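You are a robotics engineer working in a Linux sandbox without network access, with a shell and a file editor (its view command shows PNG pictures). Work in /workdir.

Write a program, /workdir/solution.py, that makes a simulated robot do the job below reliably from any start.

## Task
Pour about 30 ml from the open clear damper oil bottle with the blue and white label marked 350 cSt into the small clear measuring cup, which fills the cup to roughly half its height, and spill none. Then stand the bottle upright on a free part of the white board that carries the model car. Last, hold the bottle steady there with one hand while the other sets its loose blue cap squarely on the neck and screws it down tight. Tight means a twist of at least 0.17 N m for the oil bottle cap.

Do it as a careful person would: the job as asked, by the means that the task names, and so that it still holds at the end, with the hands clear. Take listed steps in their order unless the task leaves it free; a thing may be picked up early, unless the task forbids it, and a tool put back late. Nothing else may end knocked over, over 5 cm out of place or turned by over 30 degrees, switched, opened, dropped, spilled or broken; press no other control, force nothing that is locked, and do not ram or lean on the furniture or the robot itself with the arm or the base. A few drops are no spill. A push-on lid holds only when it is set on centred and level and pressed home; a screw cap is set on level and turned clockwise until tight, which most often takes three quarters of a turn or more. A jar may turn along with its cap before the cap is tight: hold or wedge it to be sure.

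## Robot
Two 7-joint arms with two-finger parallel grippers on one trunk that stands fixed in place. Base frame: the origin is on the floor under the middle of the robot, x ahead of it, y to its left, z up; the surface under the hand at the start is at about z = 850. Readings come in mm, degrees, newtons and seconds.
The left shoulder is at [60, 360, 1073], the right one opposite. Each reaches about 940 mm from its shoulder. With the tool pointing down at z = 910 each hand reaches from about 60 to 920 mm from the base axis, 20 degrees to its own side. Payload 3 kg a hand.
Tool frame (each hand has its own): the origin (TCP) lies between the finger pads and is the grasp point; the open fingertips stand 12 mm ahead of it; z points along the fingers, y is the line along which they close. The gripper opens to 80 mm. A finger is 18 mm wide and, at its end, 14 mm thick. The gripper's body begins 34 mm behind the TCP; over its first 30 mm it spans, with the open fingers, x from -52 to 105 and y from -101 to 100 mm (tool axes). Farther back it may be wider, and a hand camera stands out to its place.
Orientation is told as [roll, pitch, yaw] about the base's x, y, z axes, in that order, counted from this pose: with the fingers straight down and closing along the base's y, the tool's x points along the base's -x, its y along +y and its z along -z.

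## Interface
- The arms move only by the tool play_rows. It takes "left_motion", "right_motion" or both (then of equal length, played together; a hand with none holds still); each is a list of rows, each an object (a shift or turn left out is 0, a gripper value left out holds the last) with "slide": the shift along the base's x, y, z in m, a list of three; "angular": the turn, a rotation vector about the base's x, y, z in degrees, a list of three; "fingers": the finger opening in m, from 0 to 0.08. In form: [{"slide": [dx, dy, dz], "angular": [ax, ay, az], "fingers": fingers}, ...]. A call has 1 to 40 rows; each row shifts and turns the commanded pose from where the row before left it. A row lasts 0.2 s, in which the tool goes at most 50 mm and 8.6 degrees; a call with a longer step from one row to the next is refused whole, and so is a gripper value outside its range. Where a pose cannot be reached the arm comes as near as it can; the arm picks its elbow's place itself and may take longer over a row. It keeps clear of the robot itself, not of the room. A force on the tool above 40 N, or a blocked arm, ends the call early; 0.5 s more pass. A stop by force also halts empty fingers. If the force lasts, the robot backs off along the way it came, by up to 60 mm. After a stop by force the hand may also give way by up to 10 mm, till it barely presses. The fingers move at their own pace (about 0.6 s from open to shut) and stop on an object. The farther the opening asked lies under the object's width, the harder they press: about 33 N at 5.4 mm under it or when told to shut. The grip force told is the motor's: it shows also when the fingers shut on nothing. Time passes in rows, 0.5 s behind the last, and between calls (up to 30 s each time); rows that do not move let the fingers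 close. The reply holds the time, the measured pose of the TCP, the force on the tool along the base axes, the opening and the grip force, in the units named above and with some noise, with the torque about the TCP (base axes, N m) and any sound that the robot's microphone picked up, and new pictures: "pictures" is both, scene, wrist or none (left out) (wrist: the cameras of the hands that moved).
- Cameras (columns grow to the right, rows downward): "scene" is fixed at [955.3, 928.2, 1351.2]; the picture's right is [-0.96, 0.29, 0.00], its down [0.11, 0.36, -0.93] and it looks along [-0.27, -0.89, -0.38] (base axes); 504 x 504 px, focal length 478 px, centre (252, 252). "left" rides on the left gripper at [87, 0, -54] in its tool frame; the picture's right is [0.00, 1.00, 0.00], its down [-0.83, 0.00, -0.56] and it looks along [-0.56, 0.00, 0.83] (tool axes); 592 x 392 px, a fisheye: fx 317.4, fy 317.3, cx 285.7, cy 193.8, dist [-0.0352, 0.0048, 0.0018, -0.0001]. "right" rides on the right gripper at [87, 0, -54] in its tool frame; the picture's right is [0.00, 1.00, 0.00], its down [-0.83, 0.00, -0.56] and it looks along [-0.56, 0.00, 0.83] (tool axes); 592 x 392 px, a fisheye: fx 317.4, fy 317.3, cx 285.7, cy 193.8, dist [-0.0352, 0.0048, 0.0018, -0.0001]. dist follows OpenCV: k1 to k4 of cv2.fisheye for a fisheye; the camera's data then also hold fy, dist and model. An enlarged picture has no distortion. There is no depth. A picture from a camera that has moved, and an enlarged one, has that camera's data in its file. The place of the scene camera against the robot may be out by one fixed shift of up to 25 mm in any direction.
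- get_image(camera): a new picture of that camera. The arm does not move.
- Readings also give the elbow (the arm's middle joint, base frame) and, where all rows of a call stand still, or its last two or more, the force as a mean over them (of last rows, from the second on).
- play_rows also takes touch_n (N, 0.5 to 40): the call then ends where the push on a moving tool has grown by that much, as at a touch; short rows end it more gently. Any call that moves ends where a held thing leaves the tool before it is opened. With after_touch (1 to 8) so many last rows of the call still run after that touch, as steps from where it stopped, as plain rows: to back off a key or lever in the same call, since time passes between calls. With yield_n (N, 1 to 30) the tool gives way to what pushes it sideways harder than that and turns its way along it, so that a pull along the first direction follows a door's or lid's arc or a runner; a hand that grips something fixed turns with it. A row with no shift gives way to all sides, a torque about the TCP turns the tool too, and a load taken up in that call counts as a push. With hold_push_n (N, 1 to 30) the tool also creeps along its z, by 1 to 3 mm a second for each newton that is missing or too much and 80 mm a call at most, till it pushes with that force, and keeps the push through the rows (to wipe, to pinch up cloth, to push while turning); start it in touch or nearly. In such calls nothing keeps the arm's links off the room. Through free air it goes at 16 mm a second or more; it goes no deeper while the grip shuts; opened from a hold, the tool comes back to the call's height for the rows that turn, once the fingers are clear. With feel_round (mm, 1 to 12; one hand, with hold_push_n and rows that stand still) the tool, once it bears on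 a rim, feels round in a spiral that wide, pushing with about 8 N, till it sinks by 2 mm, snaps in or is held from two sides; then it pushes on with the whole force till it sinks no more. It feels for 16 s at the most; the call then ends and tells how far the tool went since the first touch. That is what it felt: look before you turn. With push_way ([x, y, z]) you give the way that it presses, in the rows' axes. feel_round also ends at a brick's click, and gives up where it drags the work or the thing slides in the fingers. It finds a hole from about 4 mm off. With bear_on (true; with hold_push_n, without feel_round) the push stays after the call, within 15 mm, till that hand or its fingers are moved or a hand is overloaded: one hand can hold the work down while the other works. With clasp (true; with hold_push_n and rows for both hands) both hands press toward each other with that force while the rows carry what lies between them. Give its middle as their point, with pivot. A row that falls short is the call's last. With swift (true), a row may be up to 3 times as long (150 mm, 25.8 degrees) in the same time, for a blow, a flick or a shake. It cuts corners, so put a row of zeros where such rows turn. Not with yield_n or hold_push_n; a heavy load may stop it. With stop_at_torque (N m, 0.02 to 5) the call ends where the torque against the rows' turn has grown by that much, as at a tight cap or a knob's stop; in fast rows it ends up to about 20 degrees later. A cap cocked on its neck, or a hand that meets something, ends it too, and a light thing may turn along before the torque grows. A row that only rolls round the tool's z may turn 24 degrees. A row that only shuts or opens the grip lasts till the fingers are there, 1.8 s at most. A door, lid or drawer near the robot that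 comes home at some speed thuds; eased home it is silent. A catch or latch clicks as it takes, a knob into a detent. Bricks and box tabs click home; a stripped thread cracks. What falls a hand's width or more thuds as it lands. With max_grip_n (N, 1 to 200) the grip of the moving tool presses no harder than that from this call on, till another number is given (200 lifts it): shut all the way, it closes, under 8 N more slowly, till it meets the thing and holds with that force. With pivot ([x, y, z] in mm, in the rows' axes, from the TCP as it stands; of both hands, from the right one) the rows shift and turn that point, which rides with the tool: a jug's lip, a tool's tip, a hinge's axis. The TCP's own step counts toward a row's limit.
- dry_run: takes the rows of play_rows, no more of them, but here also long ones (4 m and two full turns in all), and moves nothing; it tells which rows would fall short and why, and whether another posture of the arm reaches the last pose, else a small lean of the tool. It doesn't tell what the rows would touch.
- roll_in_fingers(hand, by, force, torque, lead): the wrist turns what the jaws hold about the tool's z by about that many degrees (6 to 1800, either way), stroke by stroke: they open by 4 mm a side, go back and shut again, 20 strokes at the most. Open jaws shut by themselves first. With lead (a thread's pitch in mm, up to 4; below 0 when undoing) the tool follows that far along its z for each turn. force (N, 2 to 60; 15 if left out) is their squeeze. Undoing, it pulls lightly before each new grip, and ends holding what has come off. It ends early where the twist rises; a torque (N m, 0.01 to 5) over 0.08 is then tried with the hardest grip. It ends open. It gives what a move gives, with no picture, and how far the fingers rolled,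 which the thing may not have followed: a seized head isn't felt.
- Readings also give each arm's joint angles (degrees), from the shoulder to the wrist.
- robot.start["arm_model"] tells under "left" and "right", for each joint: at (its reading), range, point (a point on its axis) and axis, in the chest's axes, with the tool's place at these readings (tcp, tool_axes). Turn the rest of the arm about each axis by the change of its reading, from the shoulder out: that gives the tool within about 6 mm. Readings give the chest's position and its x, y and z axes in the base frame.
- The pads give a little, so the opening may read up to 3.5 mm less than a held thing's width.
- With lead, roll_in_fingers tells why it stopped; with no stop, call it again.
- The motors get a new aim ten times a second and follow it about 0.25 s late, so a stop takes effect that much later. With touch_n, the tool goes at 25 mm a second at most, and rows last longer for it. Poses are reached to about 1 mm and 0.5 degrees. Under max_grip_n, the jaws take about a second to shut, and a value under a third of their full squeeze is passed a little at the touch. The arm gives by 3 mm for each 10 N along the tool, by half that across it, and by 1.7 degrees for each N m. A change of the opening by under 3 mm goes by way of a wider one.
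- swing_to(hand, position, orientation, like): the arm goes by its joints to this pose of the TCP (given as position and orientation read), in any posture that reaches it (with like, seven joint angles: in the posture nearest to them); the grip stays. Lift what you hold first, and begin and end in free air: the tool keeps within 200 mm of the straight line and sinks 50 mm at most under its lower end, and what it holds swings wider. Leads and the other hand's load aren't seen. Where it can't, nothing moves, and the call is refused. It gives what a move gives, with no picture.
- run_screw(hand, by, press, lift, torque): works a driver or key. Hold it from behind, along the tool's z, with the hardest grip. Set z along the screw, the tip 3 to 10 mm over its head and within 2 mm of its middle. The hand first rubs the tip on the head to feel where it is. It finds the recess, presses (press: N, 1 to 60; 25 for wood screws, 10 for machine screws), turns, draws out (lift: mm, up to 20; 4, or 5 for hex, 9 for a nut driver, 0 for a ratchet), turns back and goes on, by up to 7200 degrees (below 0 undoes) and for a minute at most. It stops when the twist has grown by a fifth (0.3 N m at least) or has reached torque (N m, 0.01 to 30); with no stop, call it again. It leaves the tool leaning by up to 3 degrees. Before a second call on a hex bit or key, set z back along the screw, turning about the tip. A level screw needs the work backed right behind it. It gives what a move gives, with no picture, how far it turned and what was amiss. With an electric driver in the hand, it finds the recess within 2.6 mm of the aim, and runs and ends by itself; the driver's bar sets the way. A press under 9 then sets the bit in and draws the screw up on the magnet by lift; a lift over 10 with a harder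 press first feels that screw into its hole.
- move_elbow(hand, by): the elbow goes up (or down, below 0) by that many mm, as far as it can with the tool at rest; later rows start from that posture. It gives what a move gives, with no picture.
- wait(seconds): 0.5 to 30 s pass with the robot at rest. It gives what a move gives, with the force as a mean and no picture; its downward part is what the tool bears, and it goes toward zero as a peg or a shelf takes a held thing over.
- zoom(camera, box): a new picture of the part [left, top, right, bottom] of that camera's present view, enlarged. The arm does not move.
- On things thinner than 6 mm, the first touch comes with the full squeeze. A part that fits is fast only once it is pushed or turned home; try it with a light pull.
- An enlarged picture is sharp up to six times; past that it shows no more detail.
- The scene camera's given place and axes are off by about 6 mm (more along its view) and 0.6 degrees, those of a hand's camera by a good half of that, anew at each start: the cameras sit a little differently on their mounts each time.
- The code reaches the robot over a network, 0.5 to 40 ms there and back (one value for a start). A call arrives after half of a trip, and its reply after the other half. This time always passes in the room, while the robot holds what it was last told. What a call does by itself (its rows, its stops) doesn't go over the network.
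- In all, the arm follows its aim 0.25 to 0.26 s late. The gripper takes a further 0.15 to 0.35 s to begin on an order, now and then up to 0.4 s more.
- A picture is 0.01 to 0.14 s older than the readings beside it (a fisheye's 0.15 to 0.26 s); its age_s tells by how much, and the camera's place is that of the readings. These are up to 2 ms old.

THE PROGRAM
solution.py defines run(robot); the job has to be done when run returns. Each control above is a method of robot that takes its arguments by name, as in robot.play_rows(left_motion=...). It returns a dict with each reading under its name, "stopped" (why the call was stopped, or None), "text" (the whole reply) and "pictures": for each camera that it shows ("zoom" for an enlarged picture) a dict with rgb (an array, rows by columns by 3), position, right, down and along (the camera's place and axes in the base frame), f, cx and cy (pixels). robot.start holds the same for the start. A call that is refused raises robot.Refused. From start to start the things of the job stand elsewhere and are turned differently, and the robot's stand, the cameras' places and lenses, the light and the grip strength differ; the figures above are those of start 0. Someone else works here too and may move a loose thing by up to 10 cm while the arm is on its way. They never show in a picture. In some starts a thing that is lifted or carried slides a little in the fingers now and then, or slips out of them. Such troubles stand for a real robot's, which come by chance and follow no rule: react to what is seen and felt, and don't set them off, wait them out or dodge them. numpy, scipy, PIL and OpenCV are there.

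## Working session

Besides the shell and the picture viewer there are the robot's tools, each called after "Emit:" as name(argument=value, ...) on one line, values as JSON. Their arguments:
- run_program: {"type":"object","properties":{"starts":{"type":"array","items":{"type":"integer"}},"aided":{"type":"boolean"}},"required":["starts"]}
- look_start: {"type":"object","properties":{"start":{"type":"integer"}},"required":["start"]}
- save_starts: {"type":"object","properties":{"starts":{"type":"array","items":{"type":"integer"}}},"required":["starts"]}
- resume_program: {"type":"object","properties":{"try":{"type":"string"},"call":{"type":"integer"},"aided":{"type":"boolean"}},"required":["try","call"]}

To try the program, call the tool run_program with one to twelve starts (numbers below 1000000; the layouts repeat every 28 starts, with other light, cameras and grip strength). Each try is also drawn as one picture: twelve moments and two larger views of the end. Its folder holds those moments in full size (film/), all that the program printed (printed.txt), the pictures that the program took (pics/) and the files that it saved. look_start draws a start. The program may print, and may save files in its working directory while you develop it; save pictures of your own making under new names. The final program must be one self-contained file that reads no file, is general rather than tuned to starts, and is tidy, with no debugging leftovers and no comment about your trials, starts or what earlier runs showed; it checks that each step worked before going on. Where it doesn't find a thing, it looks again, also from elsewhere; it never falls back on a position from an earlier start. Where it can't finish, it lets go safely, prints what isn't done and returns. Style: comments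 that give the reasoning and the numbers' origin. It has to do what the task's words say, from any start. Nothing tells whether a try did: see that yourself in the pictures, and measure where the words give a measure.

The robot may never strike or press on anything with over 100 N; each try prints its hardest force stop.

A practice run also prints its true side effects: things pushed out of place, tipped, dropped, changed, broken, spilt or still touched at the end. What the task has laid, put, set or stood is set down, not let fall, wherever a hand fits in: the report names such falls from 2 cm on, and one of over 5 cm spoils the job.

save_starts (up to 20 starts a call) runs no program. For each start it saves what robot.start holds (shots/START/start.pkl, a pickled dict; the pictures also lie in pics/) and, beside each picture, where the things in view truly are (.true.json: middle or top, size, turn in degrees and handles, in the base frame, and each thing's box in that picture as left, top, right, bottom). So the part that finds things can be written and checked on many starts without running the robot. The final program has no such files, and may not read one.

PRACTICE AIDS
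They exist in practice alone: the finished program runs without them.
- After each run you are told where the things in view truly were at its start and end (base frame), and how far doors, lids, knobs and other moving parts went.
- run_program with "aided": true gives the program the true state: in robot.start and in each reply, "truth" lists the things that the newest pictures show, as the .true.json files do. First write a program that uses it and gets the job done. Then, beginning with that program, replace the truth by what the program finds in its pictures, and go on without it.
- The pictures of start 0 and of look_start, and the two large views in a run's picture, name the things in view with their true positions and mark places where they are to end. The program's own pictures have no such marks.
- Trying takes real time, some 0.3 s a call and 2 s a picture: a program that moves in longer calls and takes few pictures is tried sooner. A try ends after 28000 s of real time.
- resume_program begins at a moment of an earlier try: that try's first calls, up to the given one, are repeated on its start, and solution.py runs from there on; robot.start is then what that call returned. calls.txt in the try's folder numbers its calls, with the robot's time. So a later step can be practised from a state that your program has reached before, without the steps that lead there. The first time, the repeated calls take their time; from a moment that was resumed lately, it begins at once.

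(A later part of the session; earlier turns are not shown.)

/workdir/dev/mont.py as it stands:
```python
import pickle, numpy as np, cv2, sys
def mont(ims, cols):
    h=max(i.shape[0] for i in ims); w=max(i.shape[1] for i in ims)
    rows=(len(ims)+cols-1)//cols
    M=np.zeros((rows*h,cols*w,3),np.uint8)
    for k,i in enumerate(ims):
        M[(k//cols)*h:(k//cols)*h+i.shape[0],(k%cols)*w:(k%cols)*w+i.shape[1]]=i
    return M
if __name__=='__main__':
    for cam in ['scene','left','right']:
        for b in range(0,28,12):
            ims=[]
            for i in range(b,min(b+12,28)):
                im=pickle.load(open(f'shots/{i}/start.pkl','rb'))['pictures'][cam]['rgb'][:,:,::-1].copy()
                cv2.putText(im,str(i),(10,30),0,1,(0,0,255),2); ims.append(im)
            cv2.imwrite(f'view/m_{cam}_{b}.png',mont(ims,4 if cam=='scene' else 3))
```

View /workdir/view/m_scene_0.png

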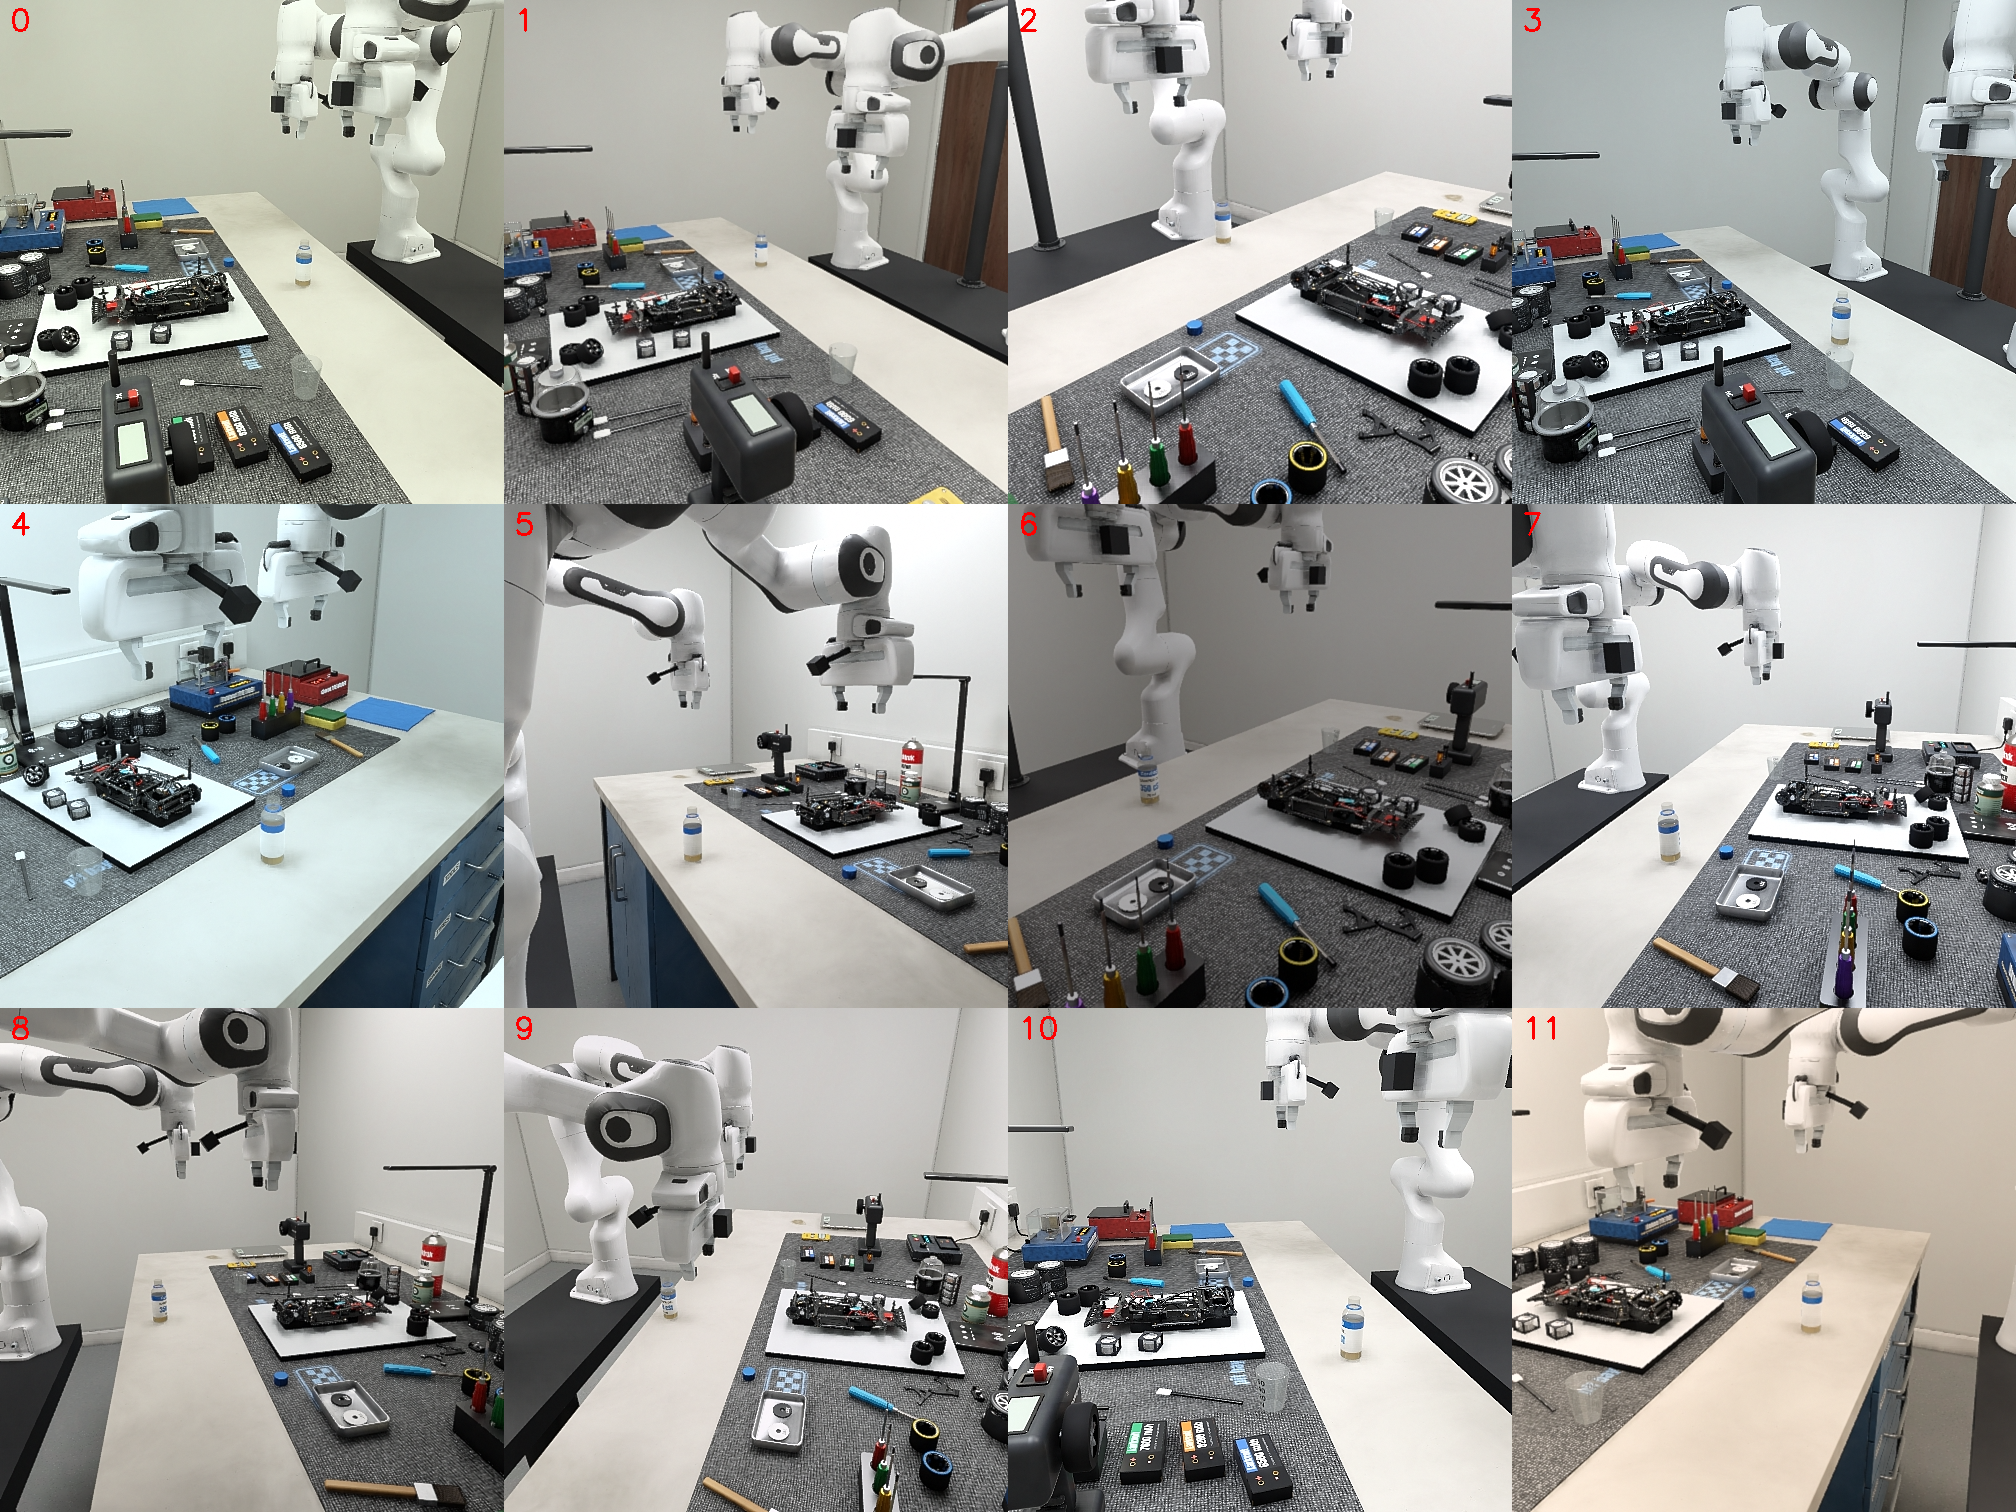

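View /workdir/view/m_left_0.png

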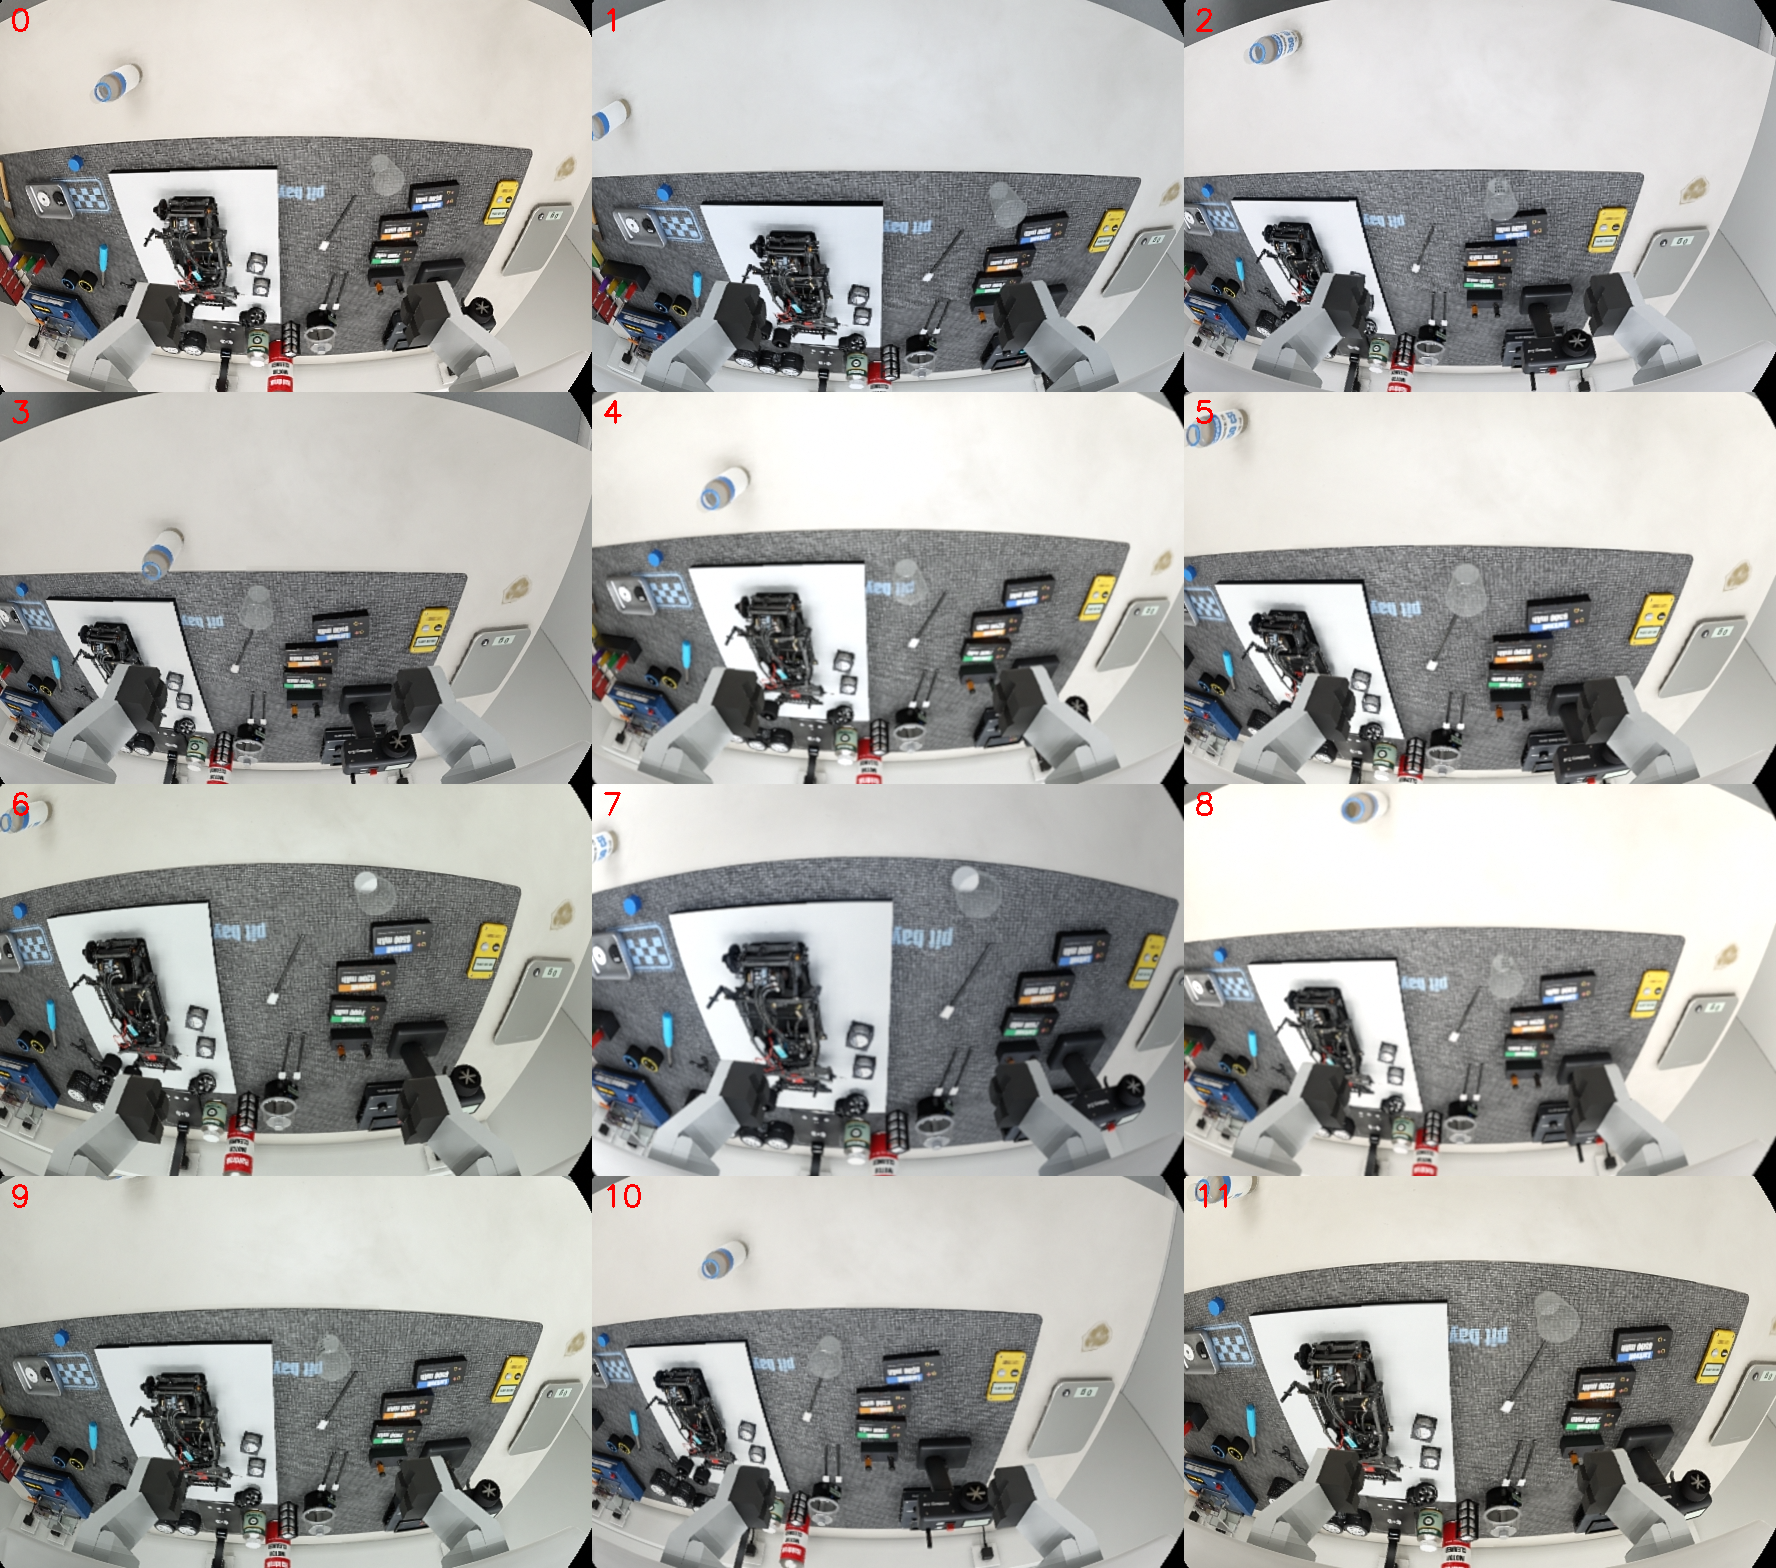

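```bash
cd /workdir; cat > dev/kin.py <<'E'
import numpy as np, pickle
from scipy.spatial.transform import Rotation as Rot
R0=np.diag([-1.,1,-1])
def rv(v): return Rot.from_rotvec(np.radians(v)).as_matrix()
def rpy2R(o): return Rot.from_euler('xyz',o,degrees=True).as_matrix()@R0
def R2rpy(R): return Rot.from_matrix(R@R0).as_euler('xyz',degrees=True)
def side(yaw,tilt=0):
    """hand pointing along yaw, tilted down, camera on top"""
    y,t=np.radians([yaw,tilt])
    z=np.array([np.cos(y)*np.cos(t),np.sin(y)*np.cos(t),-np.sin(t)])
    x=np.array([np.cos(y)*np.sin(t),np.sin(y)*np.sin(t),np.cos(t)])
    return np.c_[x,np.cross(z,x),z]
def rod(a,t):
    K=np.array([[0,-a[2],a[1]],[a[2],0,-a[0]],[-a[1],a[0],0]])
    return np.eye(3)+np.sin(t)*K+(1-np.cos(t))*K@K
class Arm:
    def __init__(s,start,hand):
        m=start['arm_model'][hand]; c=np.array(start['chest position'])
        s.q0=np.array(m['at']); s.rng=np.array(m['range'])
        s.P=np.array(m['point'])+c; s.A=np.array(m['axis']); s.A/=np.linalg.norm(s.A,axis=1)[:,None]
        s.tcp=np.array(m['tcp'])+c; s.R=np.array(m['tool_axes']).T
    def fk(s,q):
        R=np.eye(3); t=np.zeros(3); P=[];A=[];T=[]
        for i in range(7):
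            P.append(R@s.P[i]+t); A.append(R@s.A[i])
            r=rod(s.A[i],np.radians(q[i]-s.q0[i]))
            t=t+R@(s.P[i]-r@s.P[i]); R=R@r; T.append((R,t))
        return R@s.tcp+t,R@s.R,np.array(P),np.array(A)
    def ik(s,p,R,q,it=100,margin=3):
        q=np.array(q,float)
        for k in range(it):
            pp,RR,P,A=s.fk(q)
            e=np.r_[(p-pp)/300,Rot.from_matrix(R@RR.T).as_rotvec()]
            if np.linalg.norm(e)<1e-3: return q,True
            J=np.r_[np.cross(A,pp-P).T/300,A.T]
            dq=J.T@np.linalg.solve(J@J.T+1e-3*np.eye(6),e)
            dq*=min(1,0.3/np.abs(dq).max())
            q=np.clip(q+np.degrees(dq),s.rng[:,0]+margin,s.rng[:,1]-margin)
        return q,False
if __name__=='__main__':
    np.set_printoptions(precision=0,suppress=True,linewidth=200)
    st=pickle.load(open('shots/0/start.pkl','rb'))
    L=Arm(st,'left'); rng=np.random.default_rng(0)
    for p,yaws in [((539,-17,910),[0,-30,-60,-90]),((341,196,910),[-30,-60,-90,-120]),((530,-246,910),[0,-30,-60,-90]),((725,-70,922),[15,0,-15,-30]),((725,170,922),[15,0,-15,-30,-45])]:
      for yaw in yaws:
        sols=[]
        for k in range(40):
            q,ok=L.ik(np.array(p),side(yaw,0),rng.uniform(L.rng[:,0],L.rng[:,1])*[.5,.5,.5,1,1,1,1])
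            if ok:
                _,_,P,A=L.fk(q)
                if P[4,2]>p[2]+10 and P[3,2]>1050: sols.append((min((q-L.rng[:,0]).min(),(L.rng[:,1]-q).min()),q,P[4],P[3],A[5]))
        sols.sort(key=lambda x:-x[0])
        print(p,yaw,len(sols))
        for sg in [1,-1]:
            for s in [s for s in sols if s[1][4]*sg>0][:2]: print('    ',round(s[0]),s[1],s[2],s[3],s[4]*10)
E
python3 dev/kin.py
```

```text
(539, -17, 910) 0 17
     44 [  76.   30.  -25.  129. -120.   67.  -13.] [332.   3. 996.] [ 146.  151. 1309.] [  0. -10.   2.]
     44 [  76.   30.  -24.  129. -120.   67.  -13.] [332.   3. 996.] [ 146.  151. 1309.] [ -0. -10.   2.]
(539, -17, 910) -30 4
     3 [-42.  81.  69. 137. 161.  66. -67.] [400. 157. 944.] [ 346.  516. 1092.] [-2. -3.  9.]
     3 [-42.  81.  69. 137. 161.  66. -67.] [400. 157. 944.] [ 346.  516. 1092.] [-2. -3.  9.]
     5 [  90.   33.  -45.  136. -159.   65.   15.] [348.  67. 995.] [ 118.  137. 1305.] [-5. -8. -3.]
(539, -17, 910) -60 13
     27 [-26.  42.  54. 132. 137.  54. -11.] [451. 171. 996.] [ 312.  410. 1275.] [-8. -5.  2.]
     24 [-13.  32.  41. 133. 140.  61.  -3.] [440. 165. 998.] [ 289.  356. 1306.] [-9. -5.  1.]
(539, -17, 910) -90 18
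     52 [-25.  46.  50. 122.  90.  54.  20.] [509. 190. 993.] [ 325.  415. 1256.] [-9. -0. -3.]
     52 [-20.  42.  44. 122.  94.  59.  20.] [509. 190. 993.] [ 319.  394. 1269.] [-9. -0. -3.]
(341, 196, 910) -30 0
(341, 196, 910) -60 0
(341, 196, 910) -90 18
     13 [ 58.  26. -63. 161.  90. 113.   6.] [332. 403. 997.] [ 214.  252. 1340.] [-10.  -0.  -1.]
     13 [ 51.  21. -57. 161.  88. 108.   6.] [332. 403. 998.] [ 212.  282. 1352.] [-10.  -0.  -1.]
(341, 196, 910) -120 18
     33 [-113.  -55.  112.  141.   75.  140.   -4.] [449. 372. 998.] [ 239.  137. 1232.] [-9.  5.  1.]
     32 [-124.  -39.  121.  142.   70.  125.    1.] [443. 376. 998.] [ 247.  206. 1292.] [-9.  5. -0.]
(530, -246, 910) 0 13
     49 [  71.   50.   -9.   88. -105.   69.  -37.] [ 323. -193.  980.] [ 167.   84. 1211.] [ 0. -8.  6.]
     48 [  74.   51.  -13.   88. -102.   67.  -37.] [ 323. -193.  980.] [ 158.   80. 1210.] [ 0. -8.  6.]
(530, -246, 910) -30 8
     24 [  79.   45.  -25.  100. -140.   50.   -8.] [ 357. -131.  997.] [ 147.   94. 1241.] [-5. -9.  1.]
     19 [  65.   42.   -8.  101. -145.   56.  -16.] [ 362. -122.  995.] [ 188.  118. 1252.] [-5. -8.  3.]
(530, -246, 910) -60 4
     10 [ -1.  67.  59.  99. 154.  40. -35.] [470. -41. 982.] [ 368.  294. 1159.] [-7. -4.  6.]
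     8 [  5.  59.  52. 100. 156.  44. -27.] [461. -47. 989.] [ 352.  271. 1191.] [-8. -4.  5.]
(530, -246, 910) -90 20
     49 [ 20.  50.  28.  95. 114.  52.  23.] [496. -39. 991.] [ 317.  224. 1222.] [-9.  0. -4.]
     49 [ 23.  49.  25.  95. 115.  54.  24.] [495. -39. 991.] [ 311.  217. 1225.] [-9. -0. -4.]
(725, -70, 922) 15 16
     48 [  42.   51.    2.   86. -115.   70.  -40.] [511. -69. 990.] [ 278.  158. 1209.] [ 2. -7.  6.]
     48 [  51.   51.  -10.   85. -108.   64.  -38.] [511. -71. 992.] [ 258.  137. 1207.] [ 2. -8.  6.]
(725, -70, 922) 0 9
     46 [  67.   53.  -35.   90. -117.   44.  -19.] [ 518.  -41. 1005.] [ 217.  108. 1209.] [ 0. -9.  3.]
     45 [  69.   54.  -37.   90. -116.   43.  -19.] [ 518.  -42. 1005.] [ 213.  104. 1206.] [ 0. -9.  3.]
(725, -70, 922) -15 12
     22 [  68.   52.  -38.   93. -142.   41.    2.] [ 524.  -19. 1010.] [ 216.  111. 1216.] [ -3. -10.  -0.]
     21 [  67.   51.  -36.   94. -143.   42.    1.] [ 525.  -17. 1010.] [ 219.  114. 1218.] [ -3. -10.  -0.]
(725, -70, 922) -30 0
(725, 170, 922) 15 15
     39 [  61.   41.  -39.  115. -125.   52.   -8.] [ 522.  129. 1009.] [ 229.  161. 1269.] [  3. -10.   1.]
     38 [  59.   40.  -36.  115. -126.   53.  -10.] [ 521.  130. 1009.] [ 234.  169. 1273.] [  3. -10.   2.]
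(725, 170, 922) 0 7
     20 [-100.  -60.  117.  115. -144.   40.   27.] [ 518.  130. 1000.] [ 182.   83. 1198.] [-0. -9. -5.]
     16 [-116.  -42.  135.  118. -148.   51.   10.] [ 518.  155. 1009.] [ 223.  155. 1268.] [  0. -10.  -2.]
(725, 170, 922) -15 0
(725, 170, 922) -30 5
     14 [-35.  44.  48. 118. 150.  50. -14.] [ 556.  292. 1007.] [ 308.  460. 1260.] [-5. -8.  2.]
     14 [-35.  44.  47. 118. 150.  51. -14.] [ 556.  291. 1008.] [ 308.  457. 1262.] [-5. -8.  2.]
(725, 170, 922) -45 14
     38 [-37.  46.  48. 114. 126.  47.   3.] [ 576.  313. 1010.] [ 310.  469. 1253.] [-7. -7. -0.]
     38 [-36.  45.  47. 114. 126.  47.   3.] [ 575.  313. 1010.] [ 309.  466. 1255.] [-7. -7. -1.]
```

```bash
cd /workdir; cat > dev/base.py <<'E'
import numpy as np, cv2, pickle, time
from scipy.spatial.transform import Rotation as Rot
np.set_printoptions(precision=1,suppress=True,linewidth=200)
R0=np.diag([-1.,1,-1])
def rv(v): return Rot.from_rotvec(np.radians(v)).as_matrix()
def rpy2R(o): return Rot.from_euler('xyz',o,degrees=True).as_matrix()@R0
def R2rpy(R): return Rot.from_matrix(R@R0).as_euler('xyz',degrees=True)
def side(yaw,tilt=0):
    y,t=np.radians([yaw,tilt])
    z=np.array([np.cos(y)*np.cos(t),np.sin(y)*np.cos(t),-np.sin(t)])
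    x=np.array([np.cos(y)*np.sin(t),np.sin(y)*np.sin(t),np.cos(t)])
    return np.c_[x,np.cross(z,x),z]
def top(yaw): return rv([0,0,yaw])@R0
def rod(a,t):
    K=np.array([[0,-a[2],a[1]],[a[2],0,-a[0]],[-a[1],a[0],0]])
    return np.eye(3)+np.sin(t)*K+(1-np.cos(t))*K@K
class Arm:
    def __init__(s,start,hand):
        m=start['arm_model'][hand]; c=np.array(start['chest position'])
        s.q0=np.array(m['at']); s.rng=np.array(m['range'])
        s.P=np.array(m['point'])+c; s.A=np.array(m['axis']); s.A/=np.linalg.norm(s.A,axis=1)[:,None]
        s.tcp=np.array(m['tcp'])+c; s.R=np.array(m['tool_axes']).T
    def fk(s,q):
        R=np.eye(3); t=np.zeros(3); P=[];A=[]
        for i in range(7):
            P.append(R@s.P[i]+t); A.append(R@s.A[i])
            r=rod(s.A[i],np.radians(q[i]-s.q0[i]))
            t=t+R@(s.P[i]-r@s.P[i]); R=R@r
        return R@s.tcp+t,R@s.R,np.array(P),np.array(A)
    def ik(s,p,R,q,it=100,margin=3):
        q=np.array(q,float)
        for k in range(it):
            pp,RR,P,A=s.fk(q)
            e=np.r_[(p-pp)/300,Rot.from_matrix(R@RR.T).as_rotvec()]
            if np.linalg.norm(e)<1e-3: return q,True
            J=np.r_[np.cross(A,pp-P).T/300,A.T]
            dq=J.T@np.linalg.solve(J@J.T+1e-3*np.eye(6),e)
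            dq*=min(1,0.3/np.abs(dq).max())
            q=np.clip(q+np.degrees(dq),s.rng[:,0]+margin,s.rng[:,1]-margin)
        return q,False
class Bot:
    def __init__(s,robot):
        s.r=robot; s.last=dict(robot.start); s.n=0
    def call(s,name,show=True,**k):
        try: r=getattr(s.r,name)(**k)
        except s.r.Refused as e:
            print('REFUSED',name,e); return None
        s.n+=1
        if 'left_position' in r: s.last=r
        if show:
            h=k.get('hand') or ('left' if 'left_motion' in k else 'right')
            if 'left_position' in r:
                print(s.n,name,h,'t',r['time_s'],r[h+'_position'],r[h+'_orientation'],'q',r[h+'_joint angles'],'F',r[h+'_ft_force'],'T',r[h+'_torque'],'o',r[h+'_opening'],r[h+'_gripper_force'],'STOP',r.get('stopped'))
                extra=[l for l in r['text'].split('\n') if not l.startswith(('time_s','left_','right_','chest'))]
                if extra: print('    ',extra)
            else: print(s.n,name,r.get('text'))
        return r
    def pose(s,h): return np.array(s.last[h+'_position']),rpy2R(s.last[h+'_orientation'])
    def q(s,h): return np.array(s.last[h+'_joint angles'])
    def rows(s,h,p=None,R=None,v=40,w=7,fingers=None):
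        p0,Ra=s.pose(h)
        d=np.zeros(3) if p is None else np.array(p)-p0
        a=np.zeros(3) if R is None else Rot.from_matrix(R@Ra.T).as_rotvec(degrees=True)
        n=int(max(1,np.ceil(np.linalg.norm(d)/v),np.ceil(np.linalg.norm(a)/w)))
        row={'slide':(d/n/1000).tolist(),'angular':(a/n).tolist()}
        if fingers is not None: row['fingers']=fingers/1000
        return [dict(row) for _ in range(n)]
    def move(s,h,p=None,R=None,v=40,w=7,fingers=None,**k):
        rows=s.rows(h,p,R,v,w,fingers)
        for i in range(0,len(rows),40):
            r=s.call('play_rows',**{h+'_motion':rows[i:i+40]},**k)
            if r is None or r['stopped']: break
        return r
    def dry(s,h,p=None,R=None,**k):
        return s.call('dry_run',**{h+'_motion':s.rows(h,p,R,**k)})
    def grip(s,h,mm,**k):
        return s.call('play_rows',**{h+'_motion':[{'fingers':mm/1000}]},**k)
    def img(s,c): return s.call('get_image',show=False,camera=c)['pictures'][c]
    def zoom(s,c,box): return s.call('zoom',show=False,camera=c,box=[int(round(b)) for b in box])['pictures']['zoom']
    def zoom_at(s,c,pic,P,half):
        u,v=project(pic,P); H,W=pic['rgb'].shape[:2]
        u=np.clip(u,half,W-half); v=np.clip(v,half,H-half)
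        return s.zoom(c,[u-half,v-half,u+half,v+half])
def project(c,P):
    d=np.asarray(P,float)-np.array(c['position'])
    x,y,z=d@np.array(c['right']),d@np.array(c['down']),d@np.array(c['along'])
    if c.get('model')=='fisheye':
        r=np.hypot(x,y)+1e-9; t=np.arctan2(r,z); k=c['dist']
        td=t*(1+k[0]*t**2+k[1]*t**4+k[2]*t**6+k[3]*t**8)
        return np.stack([c['cx']+c['f']*td*x/r,c['cy']+c['fy']*td*y/r],-1)
    return np.stack([c['cx']+c['f']*x/z,c['cy']+c.get('fy',c['f'])*y/z],-1)
def truth(r,name):
    t=r.get('truth') or []
    if isinstance(t,dict): t=t.get('things',t)
    for x in t:
        if x['name']==name: return x
E
cat > dev/e1.py <<'E'
def run(robot):
    b=Bot(robot); print(robot.start.keys()); print(robot.start.get('truth'))
    L=Arm(robot.start,'left')
    bot=np.array([539,-17,905.]); cup=np.array([693,359,882.]); cap=np.array([680,-170,861.])
    sc=robot.start['pictures']['scene']
    z=b.zoom_at('scene',sc,bot,42); print({k:(v if k!='rgb' else v.shape) for k,v in z.items()})
    b.zoom_at('scene',sc,cup,42)
    b.zoom_at('scene',sc,b.pose('left')[0]+[0,0,60],80)
    b.move('right',[560,-170,1000],top(0))
    p=b.img('right'); z=b.zoom_at('right',p,cap,50); print({k:(v if k!='rgb' else v.shape) for k,v in z.items()})
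    b.zoom_at('right',p,bot,90)
    b.move('right',[650,-80,1080],top(0)); b.img('right')
    b.move('right',[450,-400,1200],top(0))
    q,ok=L.ik(np.array([450,-17,1050]),side(0),[76,30,-25,129,-120,67,-13]); print(q,ok)
    r=b.call('swing_to',hand='left',position=[450,-17,1050],orientation=R2rpy(side(0)).tolist(),like=q.tolist())
    print(r['text'] if r else None)
    b.img('scene'); b.zoom_at('scene',sc,[400,-17,1070],80)
    b.img('left')
    b.dry('left',[450,-17,920])
    b.move('left',[450,-17,960])
    p=b.img('left'); b.zoom_at('left',p,bot,120)
    b.img('scene'); b.zoom_at('scene',sc,[400,-17,980],80)
    b.move('right',[450,-330,1100],rv([70,0,0])@top(90)); p=b.img('right'); b.zoom_at('right',p,[400,-17,980],130)
E
mk(){ cat dev/base.py dev/$1.py > solution.py; }; mk e1
```

```text
(no output)
```

Emit:
run_program(starts=[0], aided=true)

```text
start 0: the program ran to its end; ended at 15 s after 23 calls; force stops 0; side effects: none; picture: runs/003_start0/film.png
truly, at the start (base frame, mm): damper oil bottle middle [539.0, -17.0, 905.0], turned -8.0 degrees; measuring cup middle [693.0, 359.0, 882.0], turned -15.0 degrees; set-up board middle [908.0, 50.0, 860.0], turned -90.0 degrees; oil bottle cap middle [680.0, -170.0, 861.0], turned -90.0 degrees; wheel hub middle [749.0, 4.0, 904.0], turned to 0.0 degrees (shut 0.0, open 360.0); spur gear middle [760.0, -254.0, 859.0], turned -90.0 degrees; rear axle middle [749.0, 42.0, 904.0], turned to 0.0 degrees (shut 0.0, open 360.0); parts tray middle [760.0, -280.0, 863.0], turned -90.0 degrees; spur gear middle [760.0, -304.0, 859.0], turned -90.0 degrees
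truly, at the end (base frame, mm): damper oil bottle middle [539.0, -17.0, 905.0], turned -8.0 degrees; measuring cup middle [693.0, 359.0, 882.0], turned -15.0 degrees; set-up board middle [908.0, 50.0, 860.0], turned -90.0 degrees; oil bottle cap middle [680.0, -170.0, 861.0], turned -90.0 degrees; wheel hub middle [749.0, 4.0, 904.0], turned to 0.0 degrees (shut 0.0, open 360.0); rear axle middle [749.0, 42.0, 904.0], turned to 0.0 degrees (shut 0.0, open 360.0); pinion gear middle [771.0, 17.0, 907.0], turned to -0.0 degrees (shut 0.0, open 360.0); spur gear middle [760.0, -304.0, 859.0], turned -90.0 degrees; parts tray middle [760.0, -280.0, 863.0], turned -90.0 degrees; spur gear middle [760.0, -254.0, 859.0], turned -90.0 degrees; dusting brush middle [738.0, -444.0, 858.0], turned -20.0 degrees; car stand middle [840.0, 56.0, 877.0], turned -90.0 degrees; model car chassis middle [873.0, 50.0, 918.0], turned -90.0 degrees; plus battery lead middle [853.0, 78.0, 914.0]
truly, parts that move: wheel hub turns from 0 (shut) to 360 (open) degrees: 0 at the start, 0 to 0 on the way, 0 at the end; rear axle turns from 0 (shut) to 360 (open) degrees: 0 at the start, 0 to 0 on the way, 0 at the end; tie rod turns from -15 (shut) to 15 (open) degrees: 0 at the start, 0 to 0 on the way, 0 at the end; tie rod turns from -15 (shut) to 15 (open) degrees: -0 at the start, -0 to -0 on the way, -0 at the end; tie rod turns from -15 (shut) to 15 (open) degrees: 0 at the start, 0 to 0 on the way, 0 at the end; steering knuckle turns from -8 (shut) to 95 (open) degrees: 0 at the start, 0 to 0 on the way, 0 at the end; pinion gear turns from 0 (shut) to 360 (open) degrees: -0 at the start, -0 to -0 on the way, -0 at the end
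0.02, -0.02, -0.03] o 79.8 0.0 STOP None
     ["right joints allow a turn about the tool's z of: [90.0, -230.0]"]
{'position': array([ 474. , -169.2, 1052. ]), 'right': array([-0.,  1.,  0.]), 'down': array([ 0.8, -0. ,  0.6]), 'along': array([ 0.6,  0. , -0.8]), 'f': 1732.1, 'cx': 305.9, 'cy': -121.7, 'age_s': 0.218, 'rgb': (592, 592, 3)}
8 play_rows right t 3.2 [650.7, -78.4, 1083.4] [-0.1, 0.1, 0.0] q [17.0, 18.7, 9.9, 91.8, -3.4, 69.9, 27.6] F [-0.3, 0.7, -0.5] T [-0.01, 0.0, 0.01] o 79.8 0.1 STOP None
     ["right joints allow a turn about the tool's z of: [90.0, -260.0]"]
10 play_rows right t 5.8 [447.4, -399.9, 1197.2] [0.2, -0.1, 0.0] q [2.2, -31.1, -6.4, 130.4, -3.1, 80.4, -2.8] F [-0.7, 1.1, -0.5] T [-0.04, 0.02, 0.01] o 79.8 0.1 STOP None
     ["right joints allow a turn about the tool's z of: [190.0, -270.0]"]
[  86.     0.7  -25.   143.6 -114.1   73.3  -32.1] True
11 swing_to left t 9.2 [450.3, -17.6, 1050.1] [-118.2, 89.8, 61.6] q [56.9, 0.7, 4.1, 143.6, -114.5, 73.6, -32.3] F [-0.1, 0.1, 0.0] T [0.0, -0.01, 0.0] o 80.1 0.2 STOP None
time_s: 9.2
left_position: [450.3, -17.6, 1050.1]
left_orientation: [-118.2, 89.8, 61.6]
left_ft_force: [-0.1, 0.1, 0.0]
left_torque: [0.0, -0.01, 0.0]
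left_opening: 80.1
left_gripper_force: 0.2
left_joint angles: [56.9, 0.7, 4.1, 143.6, -114.5, 73.6, -32.3]
left_elbow: [100.7, 286.0, 1387.4]
right_position: [447.0, -399.8, 1197.6]
right_orientation: [0.0, 0.0, 0.0]
right_ft_force: [0.5, 0.1, -0.3]
right_torque: [-0.02, 0.02, -0.02]
right_opening: 79.8
right_gripper_force: 0.0
right_joint angles: [2.1, -31.1, -6.3, 130.3, -3.3, 80.6, -2.7]
right_elbow: [-32.1, -369.7, 1385.7]
chest position: [0.1, -0.1, 1072.9]
chest axes: [[1.0, 0.0, 0.0], [0.0, 1.0, -0.0001], [0.0, 0.0001, 1.0]]
15 dry_run every row is in reach
16 play_rows left t 10.5 [449.0, -13.1, 960.5] [177.4, 89.8, -2.8] q [56.9, 13.9, 5.0, 142.4, -116.8, 80.1, -21.6] F [-0.9, -1.6, 0.3] T [-0.01, -0.02, 0.04] o 80.1 0.2 STOP None
     ["left joints allow a turn about the tool's z of: [180.0, -140.0]"]
21 play_rows right t 14.6 [451.6, -331.3, 1100.7] [-0.3, -70.3, 90.6] q [53.7, -46.6, -69.1, 145.9, 29.9, 65.9, -109.5] F [-0.6, 0.3, 0.1] T [0.02, 0.01, -0.02] o 79.8 0.1 STOP None
     ["right joints allow a turn about the tool's z of: [250.0, -140.0]"]
```

```bash
cd /workdir; ls runs/003_start0 runs/003_start0/*/; head -c 5000 runs/003_start0/printed.txt; cat runs/003_start0/calls.txt
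```

```text
runs/003_start0:
calls.txt
film
film.png
pics
printed.txt
solution.py

runs/003_start0/film/:
00_0s.png
01_0s.png
02_6s.png
03_6s.png
04_6s.png
05_9s.png
06_9s.png
07_11s.png
08_11s.png
09_11s.png
10_15s.png
11_15s.png

runs/003_start0/pics/:
000_left.json
000_left.png
000_right.json
000_right.png
000_scene.json
000_scene.png
001_zoom.json
001_zoom.png
002_zoom.json
002_zoom.png
003_zoom.json
003_zoom.png
005_right.json
005_right.png
006_zoom.json
006_zoom.png
007_zoom.json
007_zoom.png
009_right.json
009_right.png
013_scene.json
013_scene.png
014_zoom.json
014_zoom.png
015_left.json
015_left.png
018_left.json
018_left.png
019_zoom.json
019_zoom.png
020_scene.json
020_scene.png
021_zoom.json
021_zoom.png
023_right.json
023_right.png
024_zoom.json
024_zoom.png
dict_keys(['stopped', 'text', 'time_s', 'left_position', 'left_orientation', 'left_ft_force', 'left_torque', 'left_opening', 'left_gripper_force', 'left_joint angles', 'left_elbow', 'right_position', 'right_orientation', 'right_ft_force', 'right_torque', 'right_opening', 'right_gripper_force', 'right_joint angles', 'right_elbow', 'chest position', 'chest axes', 'truth', 'pictures', 'arm_model'])
[{'name': 'damper oil bottle', 'centre': [539.0, -17.0, 905.0], 'size': [37.0, 37.0, 110.0], 'yaw': -8.0, 'tilt': 0, 'foot_top_z': [850.0, 960.0]}, {'name': 'measuring cup', 'centre': [693.0, 359.0, 882.0], 'size': [48.0, 47.0, 58.0], 'yaw': -15.0, 'tilt': 0, 'foot_top_z': [853.0, 911.0]}, {'name': 'set-up board', 'centre': [908.0, 50.0, 860.0], 'size': [295.0, 419.0, 14.0], 'yaw': -90.0, 'tilt': 0, 'foot_top_z': [853.0, 867.0]}, {'name': 'oil bottle cap', 'centre': [680.0, -170.0, 861.0], 'size': [26.0, 26.0, 16.0], 'yaw': -90.0, 'tilt': 0, 'foot_top_z': [853.0, 869.0]}, {'name': 'wheel hub', 'centre': [749.0,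 4.0, 904.0], 'moves': 'turns', 'axis': [0.0, -1.0, 0.0], 'pivot': [749.0, 6.0, 904.0], 'now': 0.0, 'shut_open': [0.0, 360.0]}, {'name': 'spur gear', 'centre': [760.0, -254.0, 859.0], 'size': [34.0, 34.0, 4.0], 'yaw': -90.0, 'tilt': 0, 'foot_top_z': [857.0, 861.0]}, {'name': 'rear axle', 'centre': [749.0, 42.0, 904.0], 'moves': 'turns', 'axis': [0.0, -1.0, 0.0], 'pivot': [749.0, 96.0, 904.0], 'now': 0.0, 'shut_open': [0.0, 360.0]}, {'name': 'parts tray', 'centre': [760.0, -280.0, 863.0], 'size': [120.0, 85.0, 20.0], 'yaw': -90.0, 'tilt': 0, 'foot_top_z': [853.0, 873.0]}, {'name': 'spur gear', 'centre': [760.0, -304.0, 859.0], 'size': [36.0, 36.0, 4.0], 'yaw': -90.0, 'tilt': 0, 'foot_top_z': [857.0, 861.0]}]
{'position': array([ 955.3,  928.2, 1351.2]), 'right': array([-1. ,  0.3,  0. ]), 'down': array([ 0.1,  0.4, -0.9]), 'along': array([-0.3, -0.9, -0.4]), 'f': 2865.7, 'cx': -60.0, 'cy': 180.0, 'age_s': 0.036, 'rgb': (504, 504, 3)}
4 play_rows right t 1.7 [560.2, -169.5, 998.1] [0.0, 0.1, 0.0] q [13.0, 2.9, 7.9, 126.4, -0.5, 50.8, 21.2] F [-0.6, -0.1, 0.2] T [-0.02, -0.02, -0.03] o 79.8 0.0 STOP None
     ["right joints allow a turn about the tool's z of: [90.0, -230.0]"]
{'position': array([ 474. , -169.2, 1052. ]), 'right': array([-0.,  1.,  0.]), 'down': array([ 0.8, -0. ,  0.6]), 'along': array([ 0.6,  0. , -0.8]), 'f': 1732.1, 'cx': 305.9, 'cy': -121.7, 'age_s': 0.218, 'rgb': (592, 592, 3)}
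8 play_rows right t 3.2 [650.7, -78.4, 1083.4] [-0.1, 0.1, 0.0] q [17.0, 18.7, 9.9, 91.8, -3.4, 69.9, 27.6] F [-0.3, 0.7, -0.5] T [-0.01, 0.0, 0.01] o 79.8 0.1 STOP None
     ["right joints allow a turn about the tool's z of: [90.0, -260.0]"]
10 play_rows right t 5.8 [447.4, -399.9, 1197.2] [0.2, -0.1, 0.0] q [2.2, -31.1, -6.4, 130.4, -3.1, 80.4, -2.8] F [-0.7, 1.1, -0.5] T [-0.04, 0.02, 0.01] o 79.8 0.1 STOP None
     ["right joints allow a turn about the tool's z of: [190.0, -270.0]"]
[  86.     0.7  -25.   143.6 -114.1   73.3  -32.1] True
11 swing_to left t 9.2 [450.3, -17.6, 1050.1] [-118.2, 89.8, 61.6] q [56.9, 0.7, 4.1, 143.6, -114.5, 73.6, -32.3] F [-0.1, 0.1, 0.0] T [0.0, -0.01, 0.0] o 80.1 0.2 STOP None
time_s: 9.2
left_position: [450.3, -17.6, 1050.1]
left_orientation: [-118.2, 89.8, 61.6]
left_ft_force: [-0.1, 0.1, 0.0]
left_torque: [0.0, -0.01, 0.0]
left_opening: 80.1
left_gripper_force: 0.2
left_joint angles: [56.9, 0.7, 4.1, 143.6, -114.5, 73.6, -32.3]
left_elbow: [100.7, 286.0, 1387.4]
right_position: [447.0, -399.8, 1197.6]
right_orientation: [0.0, 0.0, 0.0]
right_ft_force: [0.5, 0.1, -0.3]
right_torque: [-0.02, 0.02, -0.02]
right_opening: 79.8
right_gripper_force: 0.0
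right_joint angles: [2.1, -31.1, -6.3, 130.3, -3.3, 80.6, -2.7]
right_elbow: [-32.1, -369.7, 1385.7]
chest position: [0.1, -0.1, 1072.9]
chest axes: [[1.0, 0.0, 0.0], [0.0, 1.0, -0.0001], [0.0, 0.0001, 1.0]]
15 dry_run every row is in reach
16 play_rows left t 10.5 [449.0, -13.1, 960.5] [177.4, 89.8, -2.8] q [56.9, 13.9, 5.0, 142.4, -116.8, 80.1, -21.6] F [-0.9, -1.6, 0.3] T [-0.01, -0.02, 0.04] o 80.1 0.2 STOP None
     ["left joints allow a turn about the tool's z of: [180.0, -140.0]"]
21 play_rows right t 14.6 [451.6, -331.3, 1100.7] [-0.3, -70.3, 90.6] q [53.7, -46.6, -69.1, 145.9, 29.9, 65.9, -109.5] F [-0.6, 0.3, 0.1] T [0.02, 0.01, -0.02] o 79.8 0.1 STOP None
     ["right joints allow a turn about the tool's z of: [250.0, -140.0]"]
1 0.1 s zoom
2 0.1 s zoom
3 0.1 s zoom
4 1.7 s play_rows
5 1.7 s get_image
6 1.8 s zoom
7 1.8 s zoom
8 3.2 s play_rows
9 3.2 s get_image
10 5.8 s play_rows
11 9.2 s swing_to
12 9.2 s get_image
13 9.3 s zoom
14 9.3 s get_image
15 9.4 s dry_run
16 10.5 s play_rows
17 10.6 s get_image
18 10.6 s zoom
19 10.7 s get_image
20 10.7 s zoom
21 14.6 s play_rows
22 14.7 s get_image
23 14.7 s zoom
```

View /workdir/runs/003_start0/film.png

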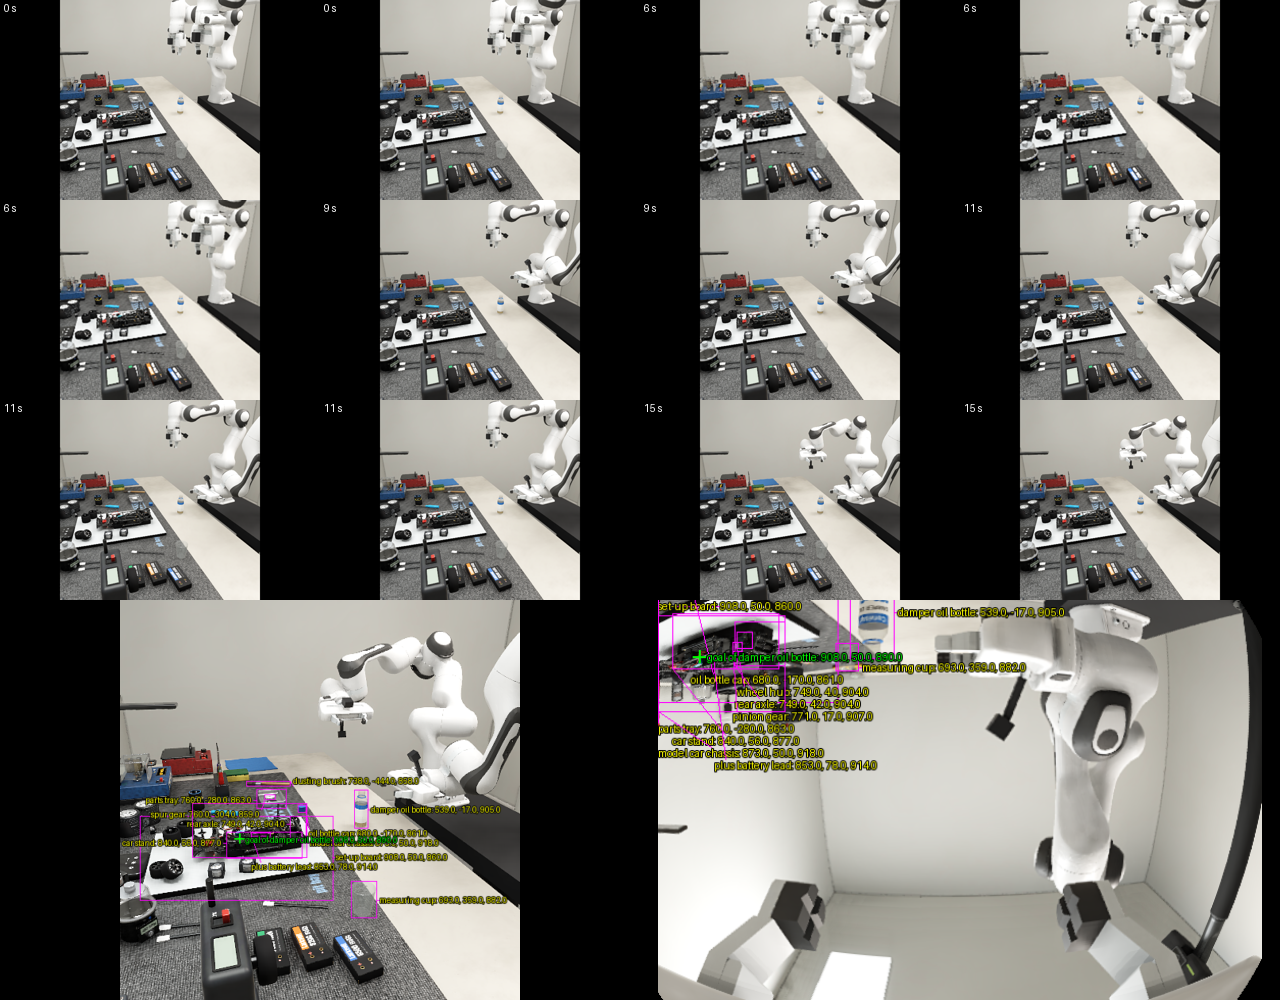

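```bash
cd /workdir; cat > dev/m.py <<'E'
import sys,cv2,glob
sys.path.insert(0,'dev')
from mont import mont
# usage: m.py out cols rundir ids...
out,cols,d=sys.argv[1],int(sys.argv[2]),sys.argv[3]
ims=[]
for k in sys.argv[4:]:
    fs=sorted(glob.glob(f'{d}/pics/{int(k):03d}_*.png')) if k.isdigit() else sorted(glob.glob(f'{d}/{k}'))
    for f in fs:
        im=cv2.imread(f); cv2.putText(im,f.split('/')[-1][:-4],(5,18),0,.6,(0,0,255),2); ims.append(im)
cv2.imwrite(f'view/{out}.png',mont(ims,cols))
E
python3 dev/m.py a 3 runs/003_start0 1 2 3 6 7 9 18 19 21 24 14 15
```

```text
(no output)
```

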